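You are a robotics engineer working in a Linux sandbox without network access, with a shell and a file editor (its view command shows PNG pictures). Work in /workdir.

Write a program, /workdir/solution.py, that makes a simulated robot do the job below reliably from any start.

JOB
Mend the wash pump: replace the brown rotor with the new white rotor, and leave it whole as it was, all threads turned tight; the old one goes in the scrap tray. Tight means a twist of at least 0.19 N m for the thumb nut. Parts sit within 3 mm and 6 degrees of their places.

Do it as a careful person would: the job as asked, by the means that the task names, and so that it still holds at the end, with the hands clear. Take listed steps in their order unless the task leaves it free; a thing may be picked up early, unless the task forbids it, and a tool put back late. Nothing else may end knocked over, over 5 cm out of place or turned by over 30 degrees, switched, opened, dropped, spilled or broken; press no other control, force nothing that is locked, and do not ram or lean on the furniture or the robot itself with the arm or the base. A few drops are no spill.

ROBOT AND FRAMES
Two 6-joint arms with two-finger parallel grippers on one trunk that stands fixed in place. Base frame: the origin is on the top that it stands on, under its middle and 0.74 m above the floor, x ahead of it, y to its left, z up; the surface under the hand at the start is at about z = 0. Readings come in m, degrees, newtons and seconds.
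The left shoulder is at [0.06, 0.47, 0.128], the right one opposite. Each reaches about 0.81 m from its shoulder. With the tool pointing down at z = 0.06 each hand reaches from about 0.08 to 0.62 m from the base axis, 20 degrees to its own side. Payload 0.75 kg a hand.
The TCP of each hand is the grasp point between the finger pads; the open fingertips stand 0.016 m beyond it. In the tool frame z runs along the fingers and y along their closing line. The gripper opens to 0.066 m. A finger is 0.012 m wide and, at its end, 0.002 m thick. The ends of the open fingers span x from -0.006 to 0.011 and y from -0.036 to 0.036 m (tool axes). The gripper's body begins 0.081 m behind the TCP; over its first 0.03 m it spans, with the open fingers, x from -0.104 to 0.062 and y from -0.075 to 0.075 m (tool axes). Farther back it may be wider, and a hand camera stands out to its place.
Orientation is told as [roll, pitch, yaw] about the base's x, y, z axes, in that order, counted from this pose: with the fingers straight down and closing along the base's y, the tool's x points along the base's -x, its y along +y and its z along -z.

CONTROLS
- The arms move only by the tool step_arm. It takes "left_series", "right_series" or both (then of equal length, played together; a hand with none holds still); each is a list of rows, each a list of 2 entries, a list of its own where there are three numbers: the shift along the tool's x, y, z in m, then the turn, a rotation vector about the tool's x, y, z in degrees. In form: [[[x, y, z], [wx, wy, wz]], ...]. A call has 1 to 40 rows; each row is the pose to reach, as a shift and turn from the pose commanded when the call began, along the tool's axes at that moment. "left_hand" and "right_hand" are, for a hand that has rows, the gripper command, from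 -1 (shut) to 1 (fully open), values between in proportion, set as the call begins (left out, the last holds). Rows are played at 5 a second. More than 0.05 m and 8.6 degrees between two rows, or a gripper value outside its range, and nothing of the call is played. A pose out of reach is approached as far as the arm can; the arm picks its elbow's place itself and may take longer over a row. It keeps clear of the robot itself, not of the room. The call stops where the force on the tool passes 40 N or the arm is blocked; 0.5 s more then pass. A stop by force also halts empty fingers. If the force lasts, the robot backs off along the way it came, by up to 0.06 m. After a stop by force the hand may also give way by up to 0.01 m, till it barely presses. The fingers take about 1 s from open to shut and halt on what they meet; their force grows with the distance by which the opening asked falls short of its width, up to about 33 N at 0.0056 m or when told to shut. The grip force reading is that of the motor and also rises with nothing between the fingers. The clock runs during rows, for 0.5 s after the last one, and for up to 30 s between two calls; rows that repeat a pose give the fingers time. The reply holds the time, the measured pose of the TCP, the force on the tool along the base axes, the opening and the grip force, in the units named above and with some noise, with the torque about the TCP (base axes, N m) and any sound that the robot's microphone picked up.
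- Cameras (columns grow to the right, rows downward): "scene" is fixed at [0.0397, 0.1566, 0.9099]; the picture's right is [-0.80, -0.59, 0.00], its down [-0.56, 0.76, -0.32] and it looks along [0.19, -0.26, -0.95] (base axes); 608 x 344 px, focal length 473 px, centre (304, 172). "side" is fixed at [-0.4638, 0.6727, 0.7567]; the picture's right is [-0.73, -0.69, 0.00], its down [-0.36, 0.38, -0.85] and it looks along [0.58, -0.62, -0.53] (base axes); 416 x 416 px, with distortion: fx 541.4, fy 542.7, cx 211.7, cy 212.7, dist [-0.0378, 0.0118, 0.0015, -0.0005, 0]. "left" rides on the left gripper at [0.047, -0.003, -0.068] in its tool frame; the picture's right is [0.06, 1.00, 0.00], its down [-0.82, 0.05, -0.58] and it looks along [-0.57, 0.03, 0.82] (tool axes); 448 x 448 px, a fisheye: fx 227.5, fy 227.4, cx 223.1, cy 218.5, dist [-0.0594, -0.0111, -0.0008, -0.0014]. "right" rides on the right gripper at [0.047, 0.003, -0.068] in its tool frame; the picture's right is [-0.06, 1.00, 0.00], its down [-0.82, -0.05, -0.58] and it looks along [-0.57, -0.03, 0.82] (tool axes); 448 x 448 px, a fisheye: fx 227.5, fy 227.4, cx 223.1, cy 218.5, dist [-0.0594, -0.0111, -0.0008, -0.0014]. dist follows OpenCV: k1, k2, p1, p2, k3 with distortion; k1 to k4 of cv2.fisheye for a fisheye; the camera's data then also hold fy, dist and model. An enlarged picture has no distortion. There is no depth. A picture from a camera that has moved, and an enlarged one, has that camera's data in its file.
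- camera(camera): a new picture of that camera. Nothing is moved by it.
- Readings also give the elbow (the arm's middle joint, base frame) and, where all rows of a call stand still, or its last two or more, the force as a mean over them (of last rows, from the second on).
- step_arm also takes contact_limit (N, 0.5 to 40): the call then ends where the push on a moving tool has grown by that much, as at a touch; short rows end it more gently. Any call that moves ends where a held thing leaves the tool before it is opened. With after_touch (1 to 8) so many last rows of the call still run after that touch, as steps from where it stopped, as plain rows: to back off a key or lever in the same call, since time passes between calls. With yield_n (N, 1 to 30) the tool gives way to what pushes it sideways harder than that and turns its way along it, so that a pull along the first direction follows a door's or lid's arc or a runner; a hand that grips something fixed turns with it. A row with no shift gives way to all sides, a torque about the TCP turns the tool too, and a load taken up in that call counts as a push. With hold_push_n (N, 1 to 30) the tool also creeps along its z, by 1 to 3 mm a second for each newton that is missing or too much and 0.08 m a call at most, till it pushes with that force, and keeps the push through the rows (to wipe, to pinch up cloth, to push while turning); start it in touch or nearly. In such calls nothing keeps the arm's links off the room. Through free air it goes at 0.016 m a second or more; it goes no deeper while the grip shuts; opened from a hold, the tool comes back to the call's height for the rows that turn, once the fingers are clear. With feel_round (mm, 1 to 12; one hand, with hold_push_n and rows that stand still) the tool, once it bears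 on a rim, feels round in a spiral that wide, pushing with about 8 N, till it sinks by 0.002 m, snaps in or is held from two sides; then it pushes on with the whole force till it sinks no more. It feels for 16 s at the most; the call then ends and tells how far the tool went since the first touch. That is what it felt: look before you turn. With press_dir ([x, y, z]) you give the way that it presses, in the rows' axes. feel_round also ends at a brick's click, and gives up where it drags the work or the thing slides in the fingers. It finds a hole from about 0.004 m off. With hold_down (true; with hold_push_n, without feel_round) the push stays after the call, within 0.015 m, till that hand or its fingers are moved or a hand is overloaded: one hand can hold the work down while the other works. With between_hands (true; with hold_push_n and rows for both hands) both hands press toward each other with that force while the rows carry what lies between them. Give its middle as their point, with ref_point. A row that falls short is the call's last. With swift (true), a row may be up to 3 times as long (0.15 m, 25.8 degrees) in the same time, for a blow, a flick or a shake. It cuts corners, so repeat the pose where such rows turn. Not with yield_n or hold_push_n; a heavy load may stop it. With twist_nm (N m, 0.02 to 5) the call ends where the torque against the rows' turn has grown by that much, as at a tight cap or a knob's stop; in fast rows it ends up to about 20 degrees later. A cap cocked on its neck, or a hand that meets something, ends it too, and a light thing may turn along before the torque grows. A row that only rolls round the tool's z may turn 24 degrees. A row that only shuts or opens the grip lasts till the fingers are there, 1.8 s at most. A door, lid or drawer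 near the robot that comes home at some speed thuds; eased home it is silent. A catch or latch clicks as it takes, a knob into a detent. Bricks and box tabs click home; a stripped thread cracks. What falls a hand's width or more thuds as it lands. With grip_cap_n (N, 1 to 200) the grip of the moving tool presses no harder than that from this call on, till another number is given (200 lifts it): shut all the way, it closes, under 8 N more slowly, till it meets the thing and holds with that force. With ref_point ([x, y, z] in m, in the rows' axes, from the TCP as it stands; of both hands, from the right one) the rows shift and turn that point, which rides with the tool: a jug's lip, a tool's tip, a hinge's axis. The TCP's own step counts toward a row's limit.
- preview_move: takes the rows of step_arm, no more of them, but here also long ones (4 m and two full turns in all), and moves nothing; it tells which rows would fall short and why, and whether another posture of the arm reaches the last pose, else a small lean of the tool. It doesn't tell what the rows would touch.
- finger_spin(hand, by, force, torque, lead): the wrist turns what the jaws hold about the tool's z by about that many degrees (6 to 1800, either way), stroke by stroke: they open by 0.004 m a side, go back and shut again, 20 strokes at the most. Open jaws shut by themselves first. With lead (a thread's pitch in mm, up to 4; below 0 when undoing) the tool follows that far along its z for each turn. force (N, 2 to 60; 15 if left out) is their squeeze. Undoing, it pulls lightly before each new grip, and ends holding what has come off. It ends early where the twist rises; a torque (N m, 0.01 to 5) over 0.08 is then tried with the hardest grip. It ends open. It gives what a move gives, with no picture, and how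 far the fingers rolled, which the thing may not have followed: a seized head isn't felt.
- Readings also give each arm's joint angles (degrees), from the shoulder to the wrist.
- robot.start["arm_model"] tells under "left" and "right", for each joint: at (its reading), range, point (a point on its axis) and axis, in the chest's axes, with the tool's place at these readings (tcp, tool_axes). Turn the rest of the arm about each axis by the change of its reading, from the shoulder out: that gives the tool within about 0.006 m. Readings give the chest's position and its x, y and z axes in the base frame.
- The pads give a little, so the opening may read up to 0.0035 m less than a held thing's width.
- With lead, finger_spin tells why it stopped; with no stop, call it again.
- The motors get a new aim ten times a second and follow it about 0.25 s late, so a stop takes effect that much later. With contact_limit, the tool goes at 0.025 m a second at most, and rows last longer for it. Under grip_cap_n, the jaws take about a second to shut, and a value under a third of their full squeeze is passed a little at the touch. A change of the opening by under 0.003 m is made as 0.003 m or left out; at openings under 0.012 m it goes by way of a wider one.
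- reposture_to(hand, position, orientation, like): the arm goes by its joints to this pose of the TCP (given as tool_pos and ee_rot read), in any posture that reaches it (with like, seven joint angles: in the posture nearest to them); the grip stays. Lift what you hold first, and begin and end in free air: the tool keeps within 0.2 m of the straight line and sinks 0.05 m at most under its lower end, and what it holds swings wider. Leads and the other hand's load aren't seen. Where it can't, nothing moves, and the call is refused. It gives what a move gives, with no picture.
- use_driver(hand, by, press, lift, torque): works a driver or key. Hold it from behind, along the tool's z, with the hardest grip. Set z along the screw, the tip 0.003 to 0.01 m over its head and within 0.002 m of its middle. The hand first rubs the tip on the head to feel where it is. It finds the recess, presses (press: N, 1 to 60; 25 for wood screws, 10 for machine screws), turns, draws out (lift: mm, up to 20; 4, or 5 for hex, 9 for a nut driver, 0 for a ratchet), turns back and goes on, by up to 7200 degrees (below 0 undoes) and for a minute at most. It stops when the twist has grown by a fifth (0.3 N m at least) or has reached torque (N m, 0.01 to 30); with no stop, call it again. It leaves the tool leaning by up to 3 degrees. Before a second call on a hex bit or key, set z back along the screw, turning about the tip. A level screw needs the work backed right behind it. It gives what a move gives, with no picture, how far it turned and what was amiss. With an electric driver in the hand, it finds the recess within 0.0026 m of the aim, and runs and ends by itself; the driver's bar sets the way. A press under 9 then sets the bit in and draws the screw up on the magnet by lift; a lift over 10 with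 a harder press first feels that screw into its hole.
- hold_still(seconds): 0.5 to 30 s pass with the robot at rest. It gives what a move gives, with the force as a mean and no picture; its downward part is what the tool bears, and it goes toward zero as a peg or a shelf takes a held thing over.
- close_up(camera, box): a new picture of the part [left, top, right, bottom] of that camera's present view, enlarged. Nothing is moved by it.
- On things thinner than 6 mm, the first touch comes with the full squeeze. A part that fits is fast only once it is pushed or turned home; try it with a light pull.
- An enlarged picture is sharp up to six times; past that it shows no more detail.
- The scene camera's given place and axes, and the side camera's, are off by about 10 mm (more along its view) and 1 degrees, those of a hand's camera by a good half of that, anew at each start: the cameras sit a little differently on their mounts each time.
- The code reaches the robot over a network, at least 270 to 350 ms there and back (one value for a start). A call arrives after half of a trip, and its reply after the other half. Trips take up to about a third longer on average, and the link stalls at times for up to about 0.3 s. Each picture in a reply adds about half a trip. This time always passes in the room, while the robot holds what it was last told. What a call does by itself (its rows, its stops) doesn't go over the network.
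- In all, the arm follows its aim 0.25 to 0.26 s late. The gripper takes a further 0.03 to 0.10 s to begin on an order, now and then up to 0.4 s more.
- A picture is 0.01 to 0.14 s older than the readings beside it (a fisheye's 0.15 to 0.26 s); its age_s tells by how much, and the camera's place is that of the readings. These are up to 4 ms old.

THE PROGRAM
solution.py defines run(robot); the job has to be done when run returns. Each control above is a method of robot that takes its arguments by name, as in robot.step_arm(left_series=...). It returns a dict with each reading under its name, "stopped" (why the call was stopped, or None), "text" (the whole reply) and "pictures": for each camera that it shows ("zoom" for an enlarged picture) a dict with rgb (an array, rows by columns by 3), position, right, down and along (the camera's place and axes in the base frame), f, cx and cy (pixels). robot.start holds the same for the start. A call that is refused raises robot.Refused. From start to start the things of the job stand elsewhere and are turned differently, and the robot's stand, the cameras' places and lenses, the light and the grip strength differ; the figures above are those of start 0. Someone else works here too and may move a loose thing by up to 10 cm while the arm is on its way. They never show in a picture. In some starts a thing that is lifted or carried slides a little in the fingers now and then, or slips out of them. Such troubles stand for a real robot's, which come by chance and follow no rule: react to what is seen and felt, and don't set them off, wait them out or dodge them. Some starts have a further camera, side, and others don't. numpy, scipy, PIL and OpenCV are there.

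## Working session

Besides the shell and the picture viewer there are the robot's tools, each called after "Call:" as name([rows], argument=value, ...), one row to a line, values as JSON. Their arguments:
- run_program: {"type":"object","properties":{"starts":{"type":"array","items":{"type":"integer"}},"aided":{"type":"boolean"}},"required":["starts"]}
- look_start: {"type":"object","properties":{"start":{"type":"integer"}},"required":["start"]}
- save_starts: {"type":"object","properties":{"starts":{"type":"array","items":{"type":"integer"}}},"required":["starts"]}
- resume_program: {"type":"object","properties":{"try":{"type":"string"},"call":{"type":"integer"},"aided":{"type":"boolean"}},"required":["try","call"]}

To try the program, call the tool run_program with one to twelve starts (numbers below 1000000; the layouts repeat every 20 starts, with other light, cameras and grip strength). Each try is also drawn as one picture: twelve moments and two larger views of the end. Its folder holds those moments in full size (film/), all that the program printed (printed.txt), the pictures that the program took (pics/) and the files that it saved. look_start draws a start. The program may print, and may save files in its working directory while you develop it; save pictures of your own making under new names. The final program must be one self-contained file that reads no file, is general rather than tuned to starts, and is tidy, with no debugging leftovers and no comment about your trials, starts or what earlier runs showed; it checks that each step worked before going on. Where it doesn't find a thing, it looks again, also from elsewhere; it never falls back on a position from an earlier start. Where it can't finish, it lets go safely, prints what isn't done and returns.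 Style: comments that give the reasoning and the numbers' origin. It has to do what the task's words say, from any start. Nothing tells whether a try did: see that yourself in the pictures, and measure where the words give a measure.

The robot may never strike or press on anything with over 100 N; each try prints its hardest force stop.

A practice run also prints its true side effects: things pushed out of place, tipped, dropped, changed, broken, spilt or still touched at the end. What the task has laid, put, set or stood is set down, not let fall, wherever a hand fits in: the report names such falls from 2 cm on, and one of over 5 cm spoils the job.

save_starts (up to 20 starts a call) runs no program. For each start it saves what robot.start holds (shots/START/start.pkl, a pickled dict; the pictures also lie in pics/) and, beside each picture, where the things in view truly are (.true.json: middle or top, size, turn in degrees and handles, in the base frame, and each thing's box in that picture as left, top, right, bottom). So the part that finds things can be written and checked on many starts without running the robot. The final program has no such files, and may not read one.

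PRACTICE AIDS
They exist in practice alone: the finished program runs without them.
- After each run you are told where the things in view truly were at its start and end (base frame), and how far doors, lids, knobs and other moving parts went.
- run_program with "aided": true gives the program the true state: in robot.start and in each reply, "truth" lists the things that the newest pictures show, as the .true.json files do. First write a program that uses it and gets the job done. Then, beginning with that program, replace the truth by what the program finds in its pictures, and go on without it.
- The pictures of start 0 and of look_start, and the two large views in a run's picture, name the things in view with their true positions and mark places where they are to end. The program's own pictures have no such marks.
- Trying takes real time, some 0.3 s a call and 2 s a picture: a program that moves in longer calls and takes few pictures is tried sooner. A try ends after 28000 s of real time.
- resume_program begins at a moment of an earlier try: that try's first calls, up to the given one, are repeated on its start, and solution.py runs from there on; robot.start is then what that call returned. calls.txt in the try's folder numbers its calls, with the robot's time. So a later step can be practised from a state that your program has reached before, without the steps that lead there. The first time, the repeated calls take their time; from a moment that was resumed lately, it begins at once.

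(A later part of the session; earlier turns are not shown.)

```bash
cd /workdir && ls && ls src dev && wc -l src/*.py && diff <(cat src/*.py) <(cat dev/src_v27/*.py) | head -400
```

```text
dev
pics
runs
shots
solution.py
src
start0
summ.py
dev:
b.sh
ba0.py
base.py
c1.py
drops.py
drops_all.pkl
e1.py
e2.py
e3.py
e4.py
e5.py
e6.py
e7.py
e8.py
e9.py
ed.py
exp_drop.py
exp_slip.py
job.py
kin.py
lay.py
lf.py
lp.py
m1.py
m10.py
m11.py
m12.py
m2.py
m3.py
m4.py
m5.py
m6.py
m7.py
m8.py
m9.py
mock.py
mont.py
prof.py
res.py
resume.py
rig.py
rig2.py
rig3.py
solution_018.py
solution_023.py
src_v16
src_v18
src_v20
src_v21
src_v22
src_v23
src_v27
t1.py
t10.py
t11.py
t12.py
t13.pkl
t13.py
t14.py
t15.py
t16.py
t17.py
t18.py
t19.py
t2.py
t20.py
t21.py
t22.py
t23.py
t24.py
t25.py
t26.py
t27.py
t28.py
t29.py
t3.py
t30.py
t31.py
t32.py
t33.py
t34.py
t35.py
t36.py
t37.py
t38.py
t39.py
t4.py
t40.py
t41.py
t42.py
t43.py
t44.py
t45.py
t46.py
t47.py
t5.py
t6.py
t7.py
t8.py
t9.py
tools.py
tr.py
track.py
tt.py
vf.py
views.pkl
vp.py
x1.py
x2.py
xb.sh
xn_head.py

src:
10_geometry.py
20_picture.py
30_parts.py
40_arm.py
50_bench.py
60_job.py
70_mend.py
   104 src/10_geometry.py
   293 src/20_picture.py
   328 src/30_parts.py
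   329 src/40_arm.py
   203 src/50_bench.py
   260 src/60_job.py
   652 src/70_mend.py
  2169 total
483c483
<     """The robot's trunk: a round foot, and a pole that leans back by 17 degrees."""
---
>     """The robot's trunk: a round foot, and a pole that leans back by 17 degrees. The arms' feet count with it."""
485c485
<     solids = ([(0, 0, 0, 0, 50, 0, 60), (0, 0, 0, 0, 38, 60, 100)]
---
>     solids = ([(0, 0, 0, 0, 50, 0, 60), (0, 0, 0, 0, 38, 60, 100)] + [(60, y, 60, y, 112, 0, 70) for y in (-470, 470)]
489,494d488
< class Foot(Thing):
<     """An arm's foot plate, the space over it that the robot keeps its hands out of, and the box behind it."""
< 
<     solids = [(0, 0, 0, 0, 106, 0, 20), (0, 0, 0, 0, 113, 20, 70), (-100, 0, -150, 0, 65, 0, 45)]
< 
< 
829d822
<         self.foot = Foot("foot", pose(self.shoulder * (1, 1, 0)))
899d891
<         Nearer than 200, the hand meets the arm's own base.
902c894
<         if not 200 < wrist < 592 or abs(self.wound(target) - self.outward(target[:3, 3])) > 158:
---
>         if not 220 < wrist < 592 or abs(self.wound(target) - self.outward(target[:3, 3])) > 158:
1286,1287c1278
<         self.tall = [self.mast, self.leaflet, self.left.foot, self.right.foot]   # no part comes to lie on these
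<         self.bench = Bench([self.plate, self.motor, *self.tall])
---
>         self.bench = Bench([self.plate, self.motor, self.mast, self.leaflet])
1299c1290
<                 room = min(room, max(-2, self.bench.room(arm, lower, width, [arm.held, *self.tall], load)))
---
>                 room = min(room, max(-2, self.bench.room(arm, lower, width, [arm.held, self.mast, self.leaflet], load)))
1516,1517d1506
<         for each in (self.left, self.right):
<             each.foot.pose = pose((each.shoulder if each.learnt else carry(self.mast.pose, each.shoulder)) * (1, 1, 0))
1587,1590c1576,1578
<         """Where a part's colour shows, except on its twin and on tall things that have it too; next to those, last."""
<         eye, feet = picture.pose[:3, 3], [self.left.foot, self.right.foot]
<         spots = spots_like(picture, part, self.bench.tops(self.tall))
<         others = self.bench.known(self.tall) + ([] if part is self.housing else feet)
---
>         """Where a part's colour shows, except on its twin, the mast and the leaflet. Spots next to these come last."""
>         tall, eye = (self.mast, self.leaflet), picture.pose[:3, 3]
>         spots, low = spots_like(picture, part, self.bench.tops(tall)), self.bench.known(tall)
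1594c1582
<         spots = spots[~self.bench.hides(spots, eye, others, 0)]
---
>         spots = spots[~self.bench.hides(spots, eye, low, 0)]
1596c1584
<         return spots[np.argsort(self.bench.hides(behind, eye, others, 0), kind="stable")]
---
>         return spots[np.argsort(self.bench.hides(behind, eye, low, 0), kind="stable")]
1663c1651
<             for spot in [spot for spot in spots if length(self.arm_for(part, spot).shoulder - spot) < 680][:3]:
---
>             for spot in [spot for spot in spots if 170 < length(self.arm_for(part, spot).shoulder - spot) < 680][:3]:
1746c1734
<     def straddle(self, arm, part, tool, girth, aslant=False):
---
>     def straddle(self, arm, part, tool, girth):
1748c1736
<         back = tool[:3, 2] / tool[2, 2] if aslant or not part.stands else UP   # a fallen part may overhang its waist
---
>         back = UP if part.stands else tool[:3, 2] / tool[2, 2]   # a fallen part may overhang its waist
1996,2023d1983
<     def slide_clear(self, arm, part):
<         """Slide a part that lies against something into the open. Tells whether the fingers fit round it at all.
< 
<         The hand slants in from the open side, pinches the part however it lies, and draws it 40 that way.
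<         """
<         best, most = None, -ROOM
<         for lean, spin in product((40, 30, 20, -40, -20), SPINS):
<             axes = turn([0, 0, arm.outward(part.middle) + spin]) @ turn([0, lean, 0]) @ FINGERS_DOWN
<             girth, way = np.ptp(carry(part.pose, part.skin()) @ axes[:, 1]), -40 * unit(axes[:, 2] * (1, 1, 0)) + UP
<             tool = pose(part.middle, axes) @ pose((-PAD_MIDDLE, 0, 3 - TIP))
<             tool = raised(tool, max(0.0, 2.5 - lowest_tip(tool, opening(girth))))
<             stations = [tool, tool @ pose((0, 0, -45)), shifted(tool, way), raised(shifted(tool, way), 35)]
<             room = min(self.room(arm, station, opening(girth)) for station in stations)
<             if room > most + 0.5 and self.untried(tool) and all(map(arm.reaches, stations)):
<                 best, most = (tool, girth, way), room
<         if best is None:
<             return False
<         tool, girth, way = best
<         self.failed_holds.append(tool)
<         self.straddle(arm, part, tool, girth, aslant=True)
<         arm.fingers(0)
<         arm.glide(shifted(arm.tool, way))
<         part.pose = shifted(part.pose, way)
<         self.release(arm, part)
<         self.look_at(arm, part.middle, 200)
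<         part.lose()
<         return True
< 
2035c1995
<         """Pick up a part. If it is hemmed in, slide it clear or pick up its neighbour instead."""
---
>         """Pick up a part, or else one that hems it in."""
2041,2042d2000
<             if tool is None and self.slide_clear(arm, part):
<                 return
2065c2023
<         if arm.held and not (put and well_held and put(arm)):
---
>         if not (put and well_held and put(arm)):
```

```bash
cd /workdir && cat src/70_mend.py | head -340
```

```text
# ---------------------------------------------------------------------------
# The job.
# ---------------------------------------------------------------------------

STROKE = 300.0    # of the wrist's 340 degrees
FAST = 23.0       # degrees a row; a roll may have 24
PITCH = 1.0       # the studs are M6
NUT_DOWN = 90.0   # the height of a nut's foot on the housing
NUT_WAIST = 3.0   # on a stud the fingertips go this near a nut's foot: the pads are wider farther up
TIGHT = 0.3       # N m: the 0.19 asked for, and three times the noise of the reading


def opening(girth):
    """The opening for taking a part: 5 to spare on each side, which is more than the hand misses by."""
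    return min(66.0, girth + 11)


class Repair(Crew):

    def __init__(self, robot):
        super().__init__(robot)
        self.nuts = [Nut("first thumb nut", STUDS[0]), Nut("second thumb nut", STUDS[1])]
        self.housing, self.ring = Housing("housing"), Ring("diffuser ring")
        self.old_rotor, self.new_rotor = Rotor("brown rotor", "tan"), Rotor("white rotor", "white", "black")
        self.bench.things += self.nuts + [self.housing, self.ring, self.old_rotor, self.new_rotor]
        self.tray = None
        self.failed_holds = []   # since the last grasp that worked
        self.layings = 0         # how often a fallen part has been put down on its side

    # --- finding parts ---

    def seat_of(self, part):
        return self.motor.pose @ pose((0, part.stud, part.seat))

    def on_pump(self, part):
        """Whether a part is over the 150 mm plate and higher than it could lie there."""
        return np.abs(carry(inverse(self.plate.pose), part.middle)[:2]).max() < 70 and part.middle[2] > 45

    def on_stud(self, part):
        return isinstance(part, Nut) and part.stands and length((part.middle - self.seat_of(part)[:3, 3])[:2]) < 3

    def able(self, part):
        """The arms that can bring a part where it belongs; the left first, since it has the bare side of the bench.

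        The right arm alone reaches the tray. A hand can point straight down up to 545 from
        its shoulder, and a rotor may be held aslant, which adds 100.
        """
        seat, reach = self.seat_of(part)[:3, 3], 645 if isinstance(part, Rotor) else 545
        arms = [arm for arm in (self.left, self.right) if length((seat - arm.shoulder)[:2]) < reach]
        return [self.right] if part is self.old_rotor else arms or [self.nearer_arm(seat)]

    def arm_for(self, part, place):
        """The nearer arm, unless only the other is able and gets there without stretching or reaching past the mast."""
        able, nearer = self.able(part), self.nearer_arm(place)
        if length((place - self.plate.pose[:3, 3])[:2]) < 60:
            return able[0]
        past_mast = distances(self.mast.pose[None, :3, 3], [(*able[0].shoulder[:2], *place[:2], 80, -99, 99)])[0] < 0
        return nearer if nearer in able or past_mast or length((place - able[0].shoulder)[:2]) > 560 else able[0]

    def recheck(self, arm, part):
        """Whether a part is still about where it was; if so it is measured anew."""
        if self.on_pump(part):
            self.see_pump(arm)
        tilt = 1 if part.stands else 4
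        return self.sight(arm, part, [4, 4, 3, tilt, tilt, 4], depths=(0, -5, 5))

    def spots(self, picture, part):
        """Where a part's colour shows, except on its twin and on tall things that have it too; next to those, last."""
        eye, feet = picture.pose[:3, 3], [self.left.foot, self.right.foot]
        spots = spots_like(picture, part, self.bench.tops(self.tall))
        others = self.bench.known(self.tall) + ([] if part is self.housing else feet)
        for twin in self.bench.known([part]):
            if type(twin) is type(part):
                spots = spots[np.linalg.norm((spots - twin.middle)[:, :2], axis=1) > 1.3 * part.radius]
        spots = spots[~self.bench.hides(spots, eye, others, 0)]
        behind = eye + (spots - eye) * (eye[2] - 1) / (eye[2] - spots[:, 2:])   # where their rays meet the bench
        return spots[np.argsort(self.bench.hides(behind, eye, others, 0), kind="stable")]

    def judge(self, arm, picture, part, guesses):
        """Fit guesses and give each a worth: edges that match, less those that do not, weighed by the colour inside."""
        colours, fits = part.colours(picture), []
        for guess in guesses:
            on_end = abs(guess[2, 2]) > 0.999
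            fit = self.fit(arm, picture, part, guess, [6, 6, 4] + ([1, 1, 10] if on_end else [8, 8, 8]), 30)
            inside, seen = picture.read(colours, carry(fit.pose, part.skin(-3)))
            fit.colour = (inside * seen).sum() / max(1, seen.sum())
            fit.worth = fit.count * (2 - 1 / max(fit.share * (1 + fit.colour) / 2, 0.01)) * (1.15 if on_end else 1)
            fits.append(fit)
        return fits

    def candidates(self, arm, picture, part, guesses):
        """The few best fits that differ. If none is good, the part may lean on something, so it is tipped further."""
        fits = self.judge(arm, picture, part, guesses)
        best = max(fits, key=lambda fit: fit.count)
        if 0.3 < best.share < 0.75:
            fits += self.judge(arm, picture, part, part.tipped(best.pose, part.heart, (20, 40)))
        fits = [fit for fit in fits if fit.share > 0.4 and fit.count >= 20 and fit.colour > 0.15]
        fits.sort(key=lambda fit: -fit.worth)
        return [fits[k] for k in part.distinct([fit.pose for fit in fits], 4)]

    def identify(self, arm, part, place, guesses=None):
        """Whether the part lies near a place, as seen from two sides; if so its pose is noted."""
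        self.look_at(arm, place, 160)
        if guesses:
            self.see_pump(arm)
        else:
            spots = self.spots(arm.picture(), part)
            misses = np.linalg.norm((spots - place)[:, :2], axis=1)
            if not (misses < 45).any():
                return False
            place = spots[np.argmin(misses)]
        picture = arm.picture(box_about(place, part.span + 22))
        guesses = guesses or likely_poses(picture, part, place, np.unique([0, place[2] - part.heart]))
        firsts = self.candidates(arm, picture, part, guesses)
        if not firsts:
            return False
        place = carry(firsts[0].pose, part.heart * UP)
        self.look_at(arm, place, 160, 75, 80)
        seconds = self.judge(arm, arm.picture(box_about(place, part.span + 22)), part, [fit.pose for fit in firsts])
        first, second = max(zip(firsts, seconds), key=lambda pair: pair[0].worth + pair[1].worth)
        if first.worth + second.worth < 0 or second.count < 20:
            return False
        part.pose = second.pose
        return True

    def search(self, part):
        """Ever more poses at which a part seems to be: as last seen, in its seat, near where it was lost, anywhere."""
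        if part.pose is not None:
            if part.stands:
                yield
            part.lose()
        tried = []
        if part.lost_at is not None:
            arm, seat = self.use(self.arm_for(part, part.lost_at)), self.seat_of(part)
            in_seat = [raised(seat, up) for up in np.arange(0, part.entry + 5, 8)]
            in_seat += part.tipped(raised(seat, part.entry - 5), 0, [22])   # cocked where it first meets its guides
            over_seat = length((part.lost_at - seat[:3, 3])[:2]) < 40
            if over_seat and self.identify(arm, part, carry(seat, part.heart * UP), in_seat):
                yield
                part.pose = None
            self.overlook(self.use(arm), part.lost_at)
        for picture in self.wide_pictures():
            spots = [spot for spot in self.spots(picture, part) if all(length((spot - old)[:2]) > 20 for old in tried)]
            for spot in [spot for spot in spots if length(self.arm_for(part, spot).shoulder - spot) < 680][:3]:
                tried.append(spot)
                if self.identify(self.use(self.arm_for(part, spot)), part, spot):
                    yield
                    part.pose = None

    def find(self, part):
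        """Bring an arm over a part and measure where it is now. Gives that arm."""
        for _ in self.search(part):
            arm = self.use(self.arm_for(part, part.middle))
            self.look_at(arm, part.top)
            if self.recheck(arm, part) or not part.stands:   # a fallen part has just been seen from two sides
                if not self.on_pump(part):
                    self.survey(arm)
                return arm
        raise Trouble(f"the {part.name} is nowhere to be seen")

    # --- picking up and setting down ---

    def clearance(self, tool, part):
        """How far a hand has to rise for its fingertips to be well over a part."""
        return part.top[2] - carry(tool, (0, 0, TIP))[2] + 16

    def poses_for(self, arm, goal, hold, exact=False, wound=0.0):
        """The tool's poses that bring a part to a goal; unless exact, at any spin of the part."""
        if exact:
            return [goal @ hold]
        natural = arm.outward(goal[:3, 3]) + wound - arm.wound(goal @ hold)
        return [goal @ upright((0, 0, 0), natural + spin) @ hold for spin in SPINS]

    def untried(self, tool):
        """A hold that has just failed would fail again, and so would one much like it."""
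        return all(length(gap(tool, failed)) > 14 for failed in self.failed_holds)

    def plan_hold(self, arm, part, goal):
        """How to take a part that stands, so that the hand has room both where it is and where it has to go."""
        best, most = None, -ROOM
        width, lift = opening(part.girth), part.entry + 35
        natural = arm.outward(part.middle) - yaw_of(part.pose)
        spins = [0, 180, 30, -30, 150, -150, 90, -90] if part is self.housing else [natural + spin for spin in SPINS]
        for lean in LEANS:
            for spin in spins:
                hold = part.hold(lean, spin)
                room = self.choose(arm, filter(self.untried, [part.level @ hold]), width, [part], lift)[1]
                if goal is not None and room > most:
                    arrivals = self.poses_for(arm, goal, hold, part.symmetry)
                    room = min(room, self.choose(arm, arrivals, width, [part], lift)[1])
                if room > most + 0.5:
                    best, most = part.level @ hold, room
                if most >= ROOM:
                    return best
        return self.plan_hold(arm, part, None) if best is None and goal is not None else best

    def plan_righting(self, arm, part):
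        """How to take a fallen part, and its width there.

        The hand slants toward the part's top, so that slanting the other way stands it up. That turns
        it by a right angle at most, so a part on its head is first laid on its side. One that is hemmed
        in is taken wherever the fingers fit, to be put down in the open.
        """
        def tools(leans, point, girth, endwise):
            for lean, spin in product([lean for lean in leans if not endwise or abs(lean) == 90], SPINS):
                hold = part.hold(lean, level + spin + 180 * (lean > 0), point, endwise)
                if tilt_of(part.pose @ hold) > 180 - SLANT:
                    short = max(0.0, 2.5 - lowest_tip(part.pose @ hold, opening(girth)))
                    tool = raised(part.pose @ hold, short)
                    closes = distances(carry(hold, hand_points(girth + 3)), part.solids).min() > 0   # on that alone
                    if short < 6 and closes and self.untried(tool) and arm.reaches(tool @ pose((0, 0, -90))):
                        yield tool

        halfway = tilt_of(part.pose) / 2
        leans = sorted(range(-178, 179, 4), key=lambda lean: (max(abs(lean), 38), abs(abs(lean) - halfway)))
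        good, poor = [lean for lean in leans if abs(lean) < 100], [lean for lean in leans if abs(lean) > 100]
        level = np.degrees(np.arctan2(part.pose[2, 1], part.pose[2, 0]))   # the spin for a level closing line
        best, most = (None, None), -ROOM
        for leans, (point, girth, endwise) in product((good, poor), [(None, part.girth, False)] + part.spare_grips):
            tool, room = self.choose(arm, tools(leans, point, girth, endwise), opening(girth), lift=60, enough=2)
            if room > most:
                best, most = (tool, girth), room
            if most > 0.5:
                break
        return best

    def straddle(self, arm, part, tool, girth, aslant=False):
        """Bring the open fingers round a part, with a last look on the way in case it has been moved."""
        back = tool[:3, 2] / tool[2, 2] if aslant or not part.stands else UP   # a fallen part may overhang its waist
        over = shifted(tool, self.clearance(tool, part) * back)
        arm.fingers(opening(girth))
        self.travel(arm, over)
        arm.settle(over, 2.5, 4)
        before = part.middle
        if not self.recheck(arm, part):
            raise Trouble(f"the {part.name} is no longer where it was")
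        tool = shifted(tool, part.middle - before)
        arm.glide(tool)
        arm.settle(tool)

    def grasp(self, arm, part, girth):
        arm.fingers(0)
        if not girth - 5 < arm.width < girth + 1.7:   # the pads give by up to 3.5
            raise Trouble(f"the fingers have not closed on the {part.name}")
        arm.held, arm.held_width, part.grip = part, arm.width, inverse(arm.tool) @ part.pose

    def lift(self, arm, part):
        """Draw a part straight up till it is free of its guides, and see how it sits in the fingers."""
        start = arm.tool
        for height in (12, part.entry + 22) if self.on_pump(part) else (25,):
            arm.glide(raised(start, height))
            if arm.tool[2, 3] < start[2, 3] + max(2, height - 17):   # a stretched arm trails by over a centimetre
                arm.glide(start)
                self.release(arm, part)
                raise Trouble(f"the {part.name} does not come free")
        self.feel(arm)

    def feel(self, arm):
        """Measure how the held part sits in the fingers, where it may have slid or swung."""
        part = arm.held
        seen = (self.sight(arm, part, [2, 2, 4, 3, 3, 2], 40, (0, 6, 12))
                or self.sight(arm, part, [4, 4, 6, 12, 12, 6], 70, (0, 8, 16)))
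        if seen:
            part.grip = inverse(arm.tool) @ part.pose
        return seen

    def release(self, arm, part):
        """Let go, and rise till the fingers are clear of the part."""
        arm.held = None
        arm.fingers(opening(max(part.girth, arm.width)))
        arm.glide(raised(arm.tool, self.clearance(arm.tool, part) + 2), 30)

    def set_down(self, arm, tool):
        """Lower the held part to where the tool's pose puts it on a flat top, and let go."""
        def bottom(tool):
            return carry(tool @ part.grip, part.skin())[:, 2].min()

        part = arm.held
        goal, floor = tool @ part.grip, bottom(tool)
        self.travel(arm, raised(tool, 35))
        self.feel(arm)
        if tilt_of(tool @ part.grip) > tilt_of(goal) + 8:
            raise Trouble(f"the {part.name} has swung in the fingers")
        tool = raised(tool, floor - bottom(tool))
        arm.move(raised(tool, 14), speed=60)
        arm.settle(raised(tool, 10), 3, 2.5)
        arm.glide(raised(tool, -4), 12)
        if bottom(arm.tool) > floor + 7:
            raise Trouble(f"something is in the way under the {part.name}")
        self.release(arm, part)
        if tilt_of(goal) > 5:   # it has toppled one way or the other
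            self.look_at(arm, part.middle, 200)
            part.lose()

    def parking(self, arm):
        """The middle of where an arm puts parts down: between the pump and its shoulder."""
        pump = self.plate.pose[:3, 3]
        return pump + 170 * unit((arm.shoulder + (150, 0, 0) - pump) * (1, 1, 0))

    def park(self, arm):
        """Put the held part on bare bench where an able arm can take it, upright if the grip allows."""
        part, able = arm.held, self.able(arm.held)
        near = self.parking(arm) if arm in able else np.array([280.0, 0, 0])   # both arms reach there
        # One that stays on its side has to be taken again with the opposite slant. So it is laid across
        # the arm, which slants to either side alike, and differently each time in case something is in the way.
        wound = (90, -90, 60, -120, 120, -60)[self.layings % 6] * (part.lean > 100)
        self.layings += part.lean > 100
        for margin, slant in product((35, 12), (SLANT - 2, SLANT - 8, 25, 10)):
            places = [place for place in self.bench.free_places(part, near, margin) if place[0] > 60
                      and 200 < length(place - arm.shoulder) < 640 and self.arm_for(part, place) in able]
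            hold = part.landing(slant) @ inverse(part.grip)
            for place in places[:120:1 if part.lean < 10 else 3]:
                tools = self.poses_for(arm, upright(place), hold, wound=wound)
                if part.stands:   # unturned, it can be put back just as it was taken
                    tools = [upright(place, yaw_of(part.pose)) @ hold] + ([] if part.symmetry and slant > 30 else tools)
                enough = np.clip(lowest_tip(tools[0], opening(arm.width)) - 0.5, 0, ROOM)
                tool, room = self.choose(arm, tools, opening(arm.width), lift=60, enough=enough)
                if room >= enough:
                    return self.set_down(arm, tool)
        raise Trouble(f"there is no free place for the {part.name}")

    def seat(self, arm, wound=0.0):
        """Lower the held part into the pump, with the wrist wound as asked where the part's spin is free.

        Tells whether that can be done as the part is held.
        """
        part = arm.held
        options = self.poses_for(arm, self.seat_of(part), inverse(part.grip), part.symmetry, wound)
        tool, room = self.choose(arm, options, opening(part.girth), lift=part.entry + 35)
        if room < -ROOM:
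            return False
        spin = yaw_of(inverse(self.seat_of(part)) @ tool @ part.grip)
        # First onto its guides, then a little past its seat. A part that stays too high has met a rim.
        stages = [(part.entry - 8.5, 4.0)] + [(-2.5, 4.5)] * (part.entry > 10)
        self.travel(arm, raised(tool, part.entry + 32))
        for _ in range(5):
            arm.settle(raised(tool, part.entry + 32), 3, 4)
            if not self.feel(arm):
```

```bash
cd /workdir && cat src/70_mend.py | tail -n +341
```

```text
                return False
            self.see_pump(arm)
            goal = self.seat_of(part) @ upright((0, 0, 0), spin)
            tool = goal @ inverse(part.grip)
            if self.room(arm, tool, opening(part.girth), loaded=False) < -ROOM:
                return False
            arm.glide(raised(tool, part.entry + 5))
            arm.settle(raised(tool, part.entry + 3), 0.35, 1.5, part.grip[:3, 3])
            for height, allowed in stages:
                arm.glide(raised(tool, height), 10)
                arm.shake_to(raised(tool, height))
                self.feel(arm)
                if part.pose[2, 3] > goal[2, 3] + height + allowed:
                    break
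            else:
                return True
            arm.glide(raised(tool, part.entry + 32))
        print(f"the {part.name} does not go in; taking it anew")
        return False

    def see_tray(self):
        for picture in self.wide_pictures():
            self.tray = find_tray(picture)
            if self.tray is not None:
                return True
        raise Trouble("the scrap tray is nowhere to be seen")

    def scrap(self, arm):
        """Stand the held part in the middle of the tray. Tells whether that can be done as it is held."""
        self.see_tray()
        self.use(arm)
        tool, room = self.choose(arm, self.poses_for(arm, upright(self.tray), inverse(arm.held.grip)), lift=60)
        if room > -ROOM:
            self.set_down(arm, tool)
        return room > -ROOM

    # --- the nuts ---

    def at_nut(self, nut, yaw):
        return pointing_down(nut.pose[:3, 3] + (NUT_WAIST + TIP) * UP, yaw)

    def straddle_nut(self, arm, nut, way):
        """Bring the open fingers round a nut on its stud, ready for a stroke: way is 1 to undo, -1 to do up."""
        self.straddle(arm, nut, self.at_nut(nut, arm.outward(nut.middle) - way * STROKE / 2), nut.girth)

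    def stroke(self, arm, nut, way, pace, **options):
        """Turn the nut as far as the wrist goes and look how high it is. Tells whether a twist ended the stroke."""
        by = arm.outward(nut.middle) + way * STROKE / 2 - arm.wound(arm.tool)
        by = way * np.clip(way * by, 1, 36 * pace)
        stopped = arm.roll(by, pace, 0, PITCH * by / 360, **options)
        if abs(arm.width - nut.girth + 0.8) > 2.5 or not self.sight(arm, nut, [1, 1, 2, 0.3, 0.3, 1], 0):
            raise Trouble(f"the fingers have lost the {nut.name}")
        if way < 0 and not stopped:
            arm.drag.append(arm.reading("torque")[2])
        return stopped

    def swing_back(self, arm, nut, way):
        """Let go and turn back for the next stroke; the joints' friction lets the hand creep, so centre it anew."""
        yaw = arm.outward(nut.middle) - way * STROKE / 2
        arm.roll(yaw - arm.wound(arm.tool), FAST, opening(nut.girth))
        miss = gap(self.at_nut(nut, yaw), arm.tool)
        if length(miss[:2]) > 1.5 or abs(miss[2]) > 2.5:
            arm.settle(self.at_nut(nut, yaw), 1.0, 2.2)

    def unscrew(self, arm, nut):
        """Turn a nut up till it is off its thread, with a stroke to spare, and keep hold of it."""
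        at_top = nut.pose[2, 3] > nut.seat - 2
        self.straddle_nut(arm, nut, -1 if at_top else 1)
        if at_top:   # on the start of its thread, a nut will not turn backward till it has been turned on
            self.stroke(arm, nut, -1, FAST)
        spare = 0
        for count in range(14):
            stiff = count == 0 or nut.pose[2, 3] < NUT_DOWN + 0.8
            self.stroke(arm, nut, 1, 10 if stiff else FAST)
            spare += nut.pose[2, 3] > nut.seat - 0.8
            if spare > 2:
                return self.grasp(arm, nut, nut.girth)
            self.swing_back(arm, nut, 1)
        raise Trouble(f"the {nut.name} does not come undone")

    def tighten(self, arm, nut):
        """The last few degrees. Tells whether the twist, less the wrist's friction, has reached TIGHT.

        A nut that stands fast rolls out of the fingers unless it lies in the middle of the pads.
        """
        arm.fingers(opening(nut.girth))
        yaw = max(arm.wound(arm.tool), arm.outward(nut.middle) - STROKE / 2 + 90)
        arm.settle(self.at_nut(nut, yaw) @ pose((-PAD_MIDDLE, 0, 0)))
        arm.fingers(0)
        if arm.roll(-45, 3, twist_nm=0.7 * TIGHT):
            for _ in range(8):
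                arm.roll(-3, 1.5)   # the twist grows by 0.012 N m a degree
                nut.twist = arm.reading("torque")[2] - np.median(arm.drag or [0.1])
                if nut.twist >= TIGHT:
                    return True
        return False

    def screw_down(self, arm, nut):
        """Turn a nut down its stud, slowly near the end, where a late stop would tear the fingers off it."""
        arm.held = None
        for _ in range(18):
            low = nut.pose[2, 3] < NUT_DOWN + 1.8
            stopped = self.stroke(arm, nut, -1, 8 if low else FAST, twist_nm=0.07 if low else 0.15)
            if stopped and low and self.tighten(arm, nut):
                return self.release(arm, nut)
            self.swing_back(arm, nut, -1)
        raise Trouble(f"the {nut.name} does not come tight")

    # --- the steps ---

    def back_off(self, arm):
        """After trouble: give up a part that is gone, and get the hand up into free air."""
        if arm.has_lost:
            arm.held.lose()
            arm.held = None
        if not arm.held:
            arm.fingers(min(66, max(arm.width + 11, 36)))
        if arm.tool[2, 3] < 170:
            arm.glide(raised(arm.tool, 40), 30)

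    def persist(self, attempt, troubled=False):
        """Repeat an attempt till it tells that its aim is reached, or till one trouble keeps coming back."""
        troubles = []
        for _ in range(25):
            try:
                if troubled and self.working:
                    self.back_off(self.working)
                troubled = False
                if attempt():
                    return
            except TROUBLES as trouble:
                troubled = True
                troubles.append(str(trouble))
                if troubles.count(str(trouble)) > 2 and not isinstance(trouble, Slip):
                    raise
                print(f"{trouble}; trying again")
        raise Trouble("attempt after attempt has failed")

    def slide_clear(self, arm, part):
        """Slide a part that lies against something into the open. Tells whether the fingers fit round it at all.

        The hand slants in from the open side, pinches the part however it lies, and draws it 40 that way.
        """
        best, most = None, -ROOM
        for lean, spin in product((40, 30, 20, -40, -20), SPINS):
            axes = turn([0, 0, arm.outward(part.middle) + spin]) @ turn([0, lean, 0]) @ FINGERS_DOWN
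            girth, way = np.ptp(carry(part.pose, part.skin()) @ axes[:, 1]), -40 * unit(axes[:, 2] * (1, 1, 0)) + UP
            tool = pose(part.middle, axes) @ pose((-PAD_MIDDLE, 0, 3 - TIP))
            tool = raised(tool, max(0.0, 2.5 - lowest_tip(tool, opening(girth))))
            stations = [tool, tool @ pose((0, 0, -45)), shifted(tool, way), raised(shifted(tool, way), 35)]
            room = min(self.room(arm, station, opening(girth)) for station in stations)
            if room > most + 0.5 and self.untried(tool) and all(map(arm.reaches, stations)):
                best, most = (tool, girth, way), room
        if best is None:
            return False
        tool, girth, way = best
        self.failed_holds.append(tool)
        self.straddle(arm, part, tool, girth, aslant=True)
        arm.fingers(0)
        arm.glide(shifted(arm.tool, way))
        part.pose = shifted(part.pose, way)
        self.release(arm, part)
        self.look_at(arm, part.middle, 200)
        part.lose()
        return True

    def neighbour(self, part, spared):
        """The nearest part that may be in the way of a hand that reaches for another."""
        def distance(other):
            return length((other.middle - part.middle)[:2]) - other.span

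        others = [other for other in self.bench.known(spared) if isinstance(other, Part) and not self.on_pump(other)]
        if min(map(distance, others), default=np.inf) > 80:
            raise Trouble(f"there is no room to take the {part.name}")
        return min(others, key=distance)

    def take(self, arm, part, goal=None, spared=()):
        """Pick up a part. If it is hemmed in, slide it clear or pick up its neighbour instead."""
        if self.on_stud(part):
            self.unscrew(arm, part)
        else:
            tool = self.plan_hold(arm, part, goal) if part.stands else None
            tool, girth = self.plan_righting(arm, part) if tool is None else (tool, part.girth)
            if tool is None and self.slide_clear(arm, part):
                return
            if tool is None:
                spared = [*spared, part, self.old_rotor]
                other = self.neighbour(part, spared)
                return self.take(self.find(other), other, spared=spared)
            self.failed_holds.append(tool)
            self.straddle(arm, part, tool, girth)
            self.grasp(arm, part, girth)
            self.failed_holds.clear()
        self.lift(arm, part)

    def move_part(self, part, done, put=None, goal=None):
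        """One attempt to bring a part somewhere. Tells whether it was there already.

        A part that is held askew, by the wrong arm or only to make room is put down on the bench.
        """
        if not self.working.held:
            arm = self.find(part)
            if done(part):
                return True
            self.take(self.use(arm), part, goal)
        arm = self.working
        well_held = arm.held is part and arm in self.able(part) and part.lean < 40 and abs(arm.width - part.girth) < 5
        if arm.held and not (put and well_held and put(arm)):
            self.park(arm)
        return False

    def take_off(self, part):
        return self.move_part(part, lambda part: part.stands and part.pose[2, 3] < 5)

    def in_tray(self, part):
        if self.on_pump(part):
            return False
        self.overlook(self.working, part.middle)
        self.see_tray()
        return length((part.middle - self.tray)[:2]) < 55   # half the tray's width

    def throw_away(self, part):
        return self.move_part(part, self.in_tray, self.scrap, upright(self.tray))

    def seated(self, part):
        """Whether a part is in its place, with a margin on the 3 mm and 6 degrees that are asked for."""
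        off = six_of(inverse(self.seat_of(part)) @ part.pose)
        spun = part.symmetry and (off[5] + part.symmetry / 2) % part.symmetry - part.symmetry / 2
        return length(off[:2]) < 2 and off[2] < 2.5 and tilt_of(part.pose) < 3 and abs(spun) < 5.5

    def put_in(self, part):
        def put(arm):
            if self.seat(arm):
                self.release(arm, part)
            return not arm.held

        return self.move_part(part, self.seated, put, self.seat_of(part))

    def screw_on(self, nut):
        def put(arm):
            if nut.lean > 6 or not self.seat(arm, STROKE / 2):   # the wrist has to turn about the stud
                return False
            self.screw_down(arm, nut)
            return True

        if self.move_part(nut, self.on_stud, put, self.seat_of(nut)):
            self.straddle_nut(self.working, nut, -1)
            self.screw_down(self.working, nut)
        return nut.twist >= TIGHT

    def check_tight(self, nut):
        """The second nut draws the housing down further, which can slacken the first."""
        arm = self.find(nut)
        self.straddle(arm, nut, self.at_nut(nut, arm.outward(nut.middle)) @ pose((-PAD_MIDDLE, 0, 0)), nut.girth)
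        tight = self.tighten(arm, nut)
        self.release(arm, nut)
        return tight

    def prepare(self):
        """Find the pump. Its parts are expected in their seats, and each is looked at before it is touched."""
        self.set_up()
        for part in (self.housing, self.ring, self.old_rotor):
            part.pose = self.seat_of(part)
        for nut in self.nuts:
            nut.pose = raised(self.seat_of(nut), NUT_DOWN - nut.seat)
        return True

    def find_room(self):
        arm = self.use(self.left)
        self.look_at(arm, self.parking(arm), 330, 0)
        self.see_plate(arm)
        return self.survey(arm)

    def leave(self):
        """Put down what may still be held, and take the hand away."""
        arm = self.working
        if arm and arm.held:
            self.park(arm)
        if arm:
            self.travel(arm, self.rest_pose(arm))
        return True

    def steps(self):
        """The job in the leaflet's order: what is to be done, and an attempt at it."""
        def each(words, action, *parts):
            return [(words.format(part.name), partial(action, part)) for part in parts]

        return [("find the pump", self.prepare),
                *each("find the {}", self.find, self.new_rotor),
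                ("find the scrap tray", self.see_tray),
                ("find bare bench for the parts", self.find_room),
                *each("take off the {}", self.take_off, *self.nuts, self.housing, self.ring),
                *each("put the {} in the scrap tray", self.throw_away, self.old_rotor),
                *each("put in the {}", self.put_in, self.new_rotor, self.ring, self.housing),
                *each("screw on the {}", self.screw_on, *self.nuts),
                *each("check that the {} is still tight", self.check_tight, self.nuts[0]),
                ("take the hands away", self.leave)]


def run(robot):
    repair = Repair(robot)
    steps = repair.steps()
    try:
        while steps:
            repair.persist(steps[0][1])
            steps.pop(0)
    except TROUBLES as trouble:
        print(f"Stopped, since {trouble}. Not done: {', '.join(name for name, _ in steps)}.")
        with suppress(*TROUBLES):
            repair.persist(repair.leave, troubled=True)
    else:
        print("The pump is mended; twist on the nuts:", " and ".join(f"{nut.twist:.2f} N m" for nut in repair.nuts))
```

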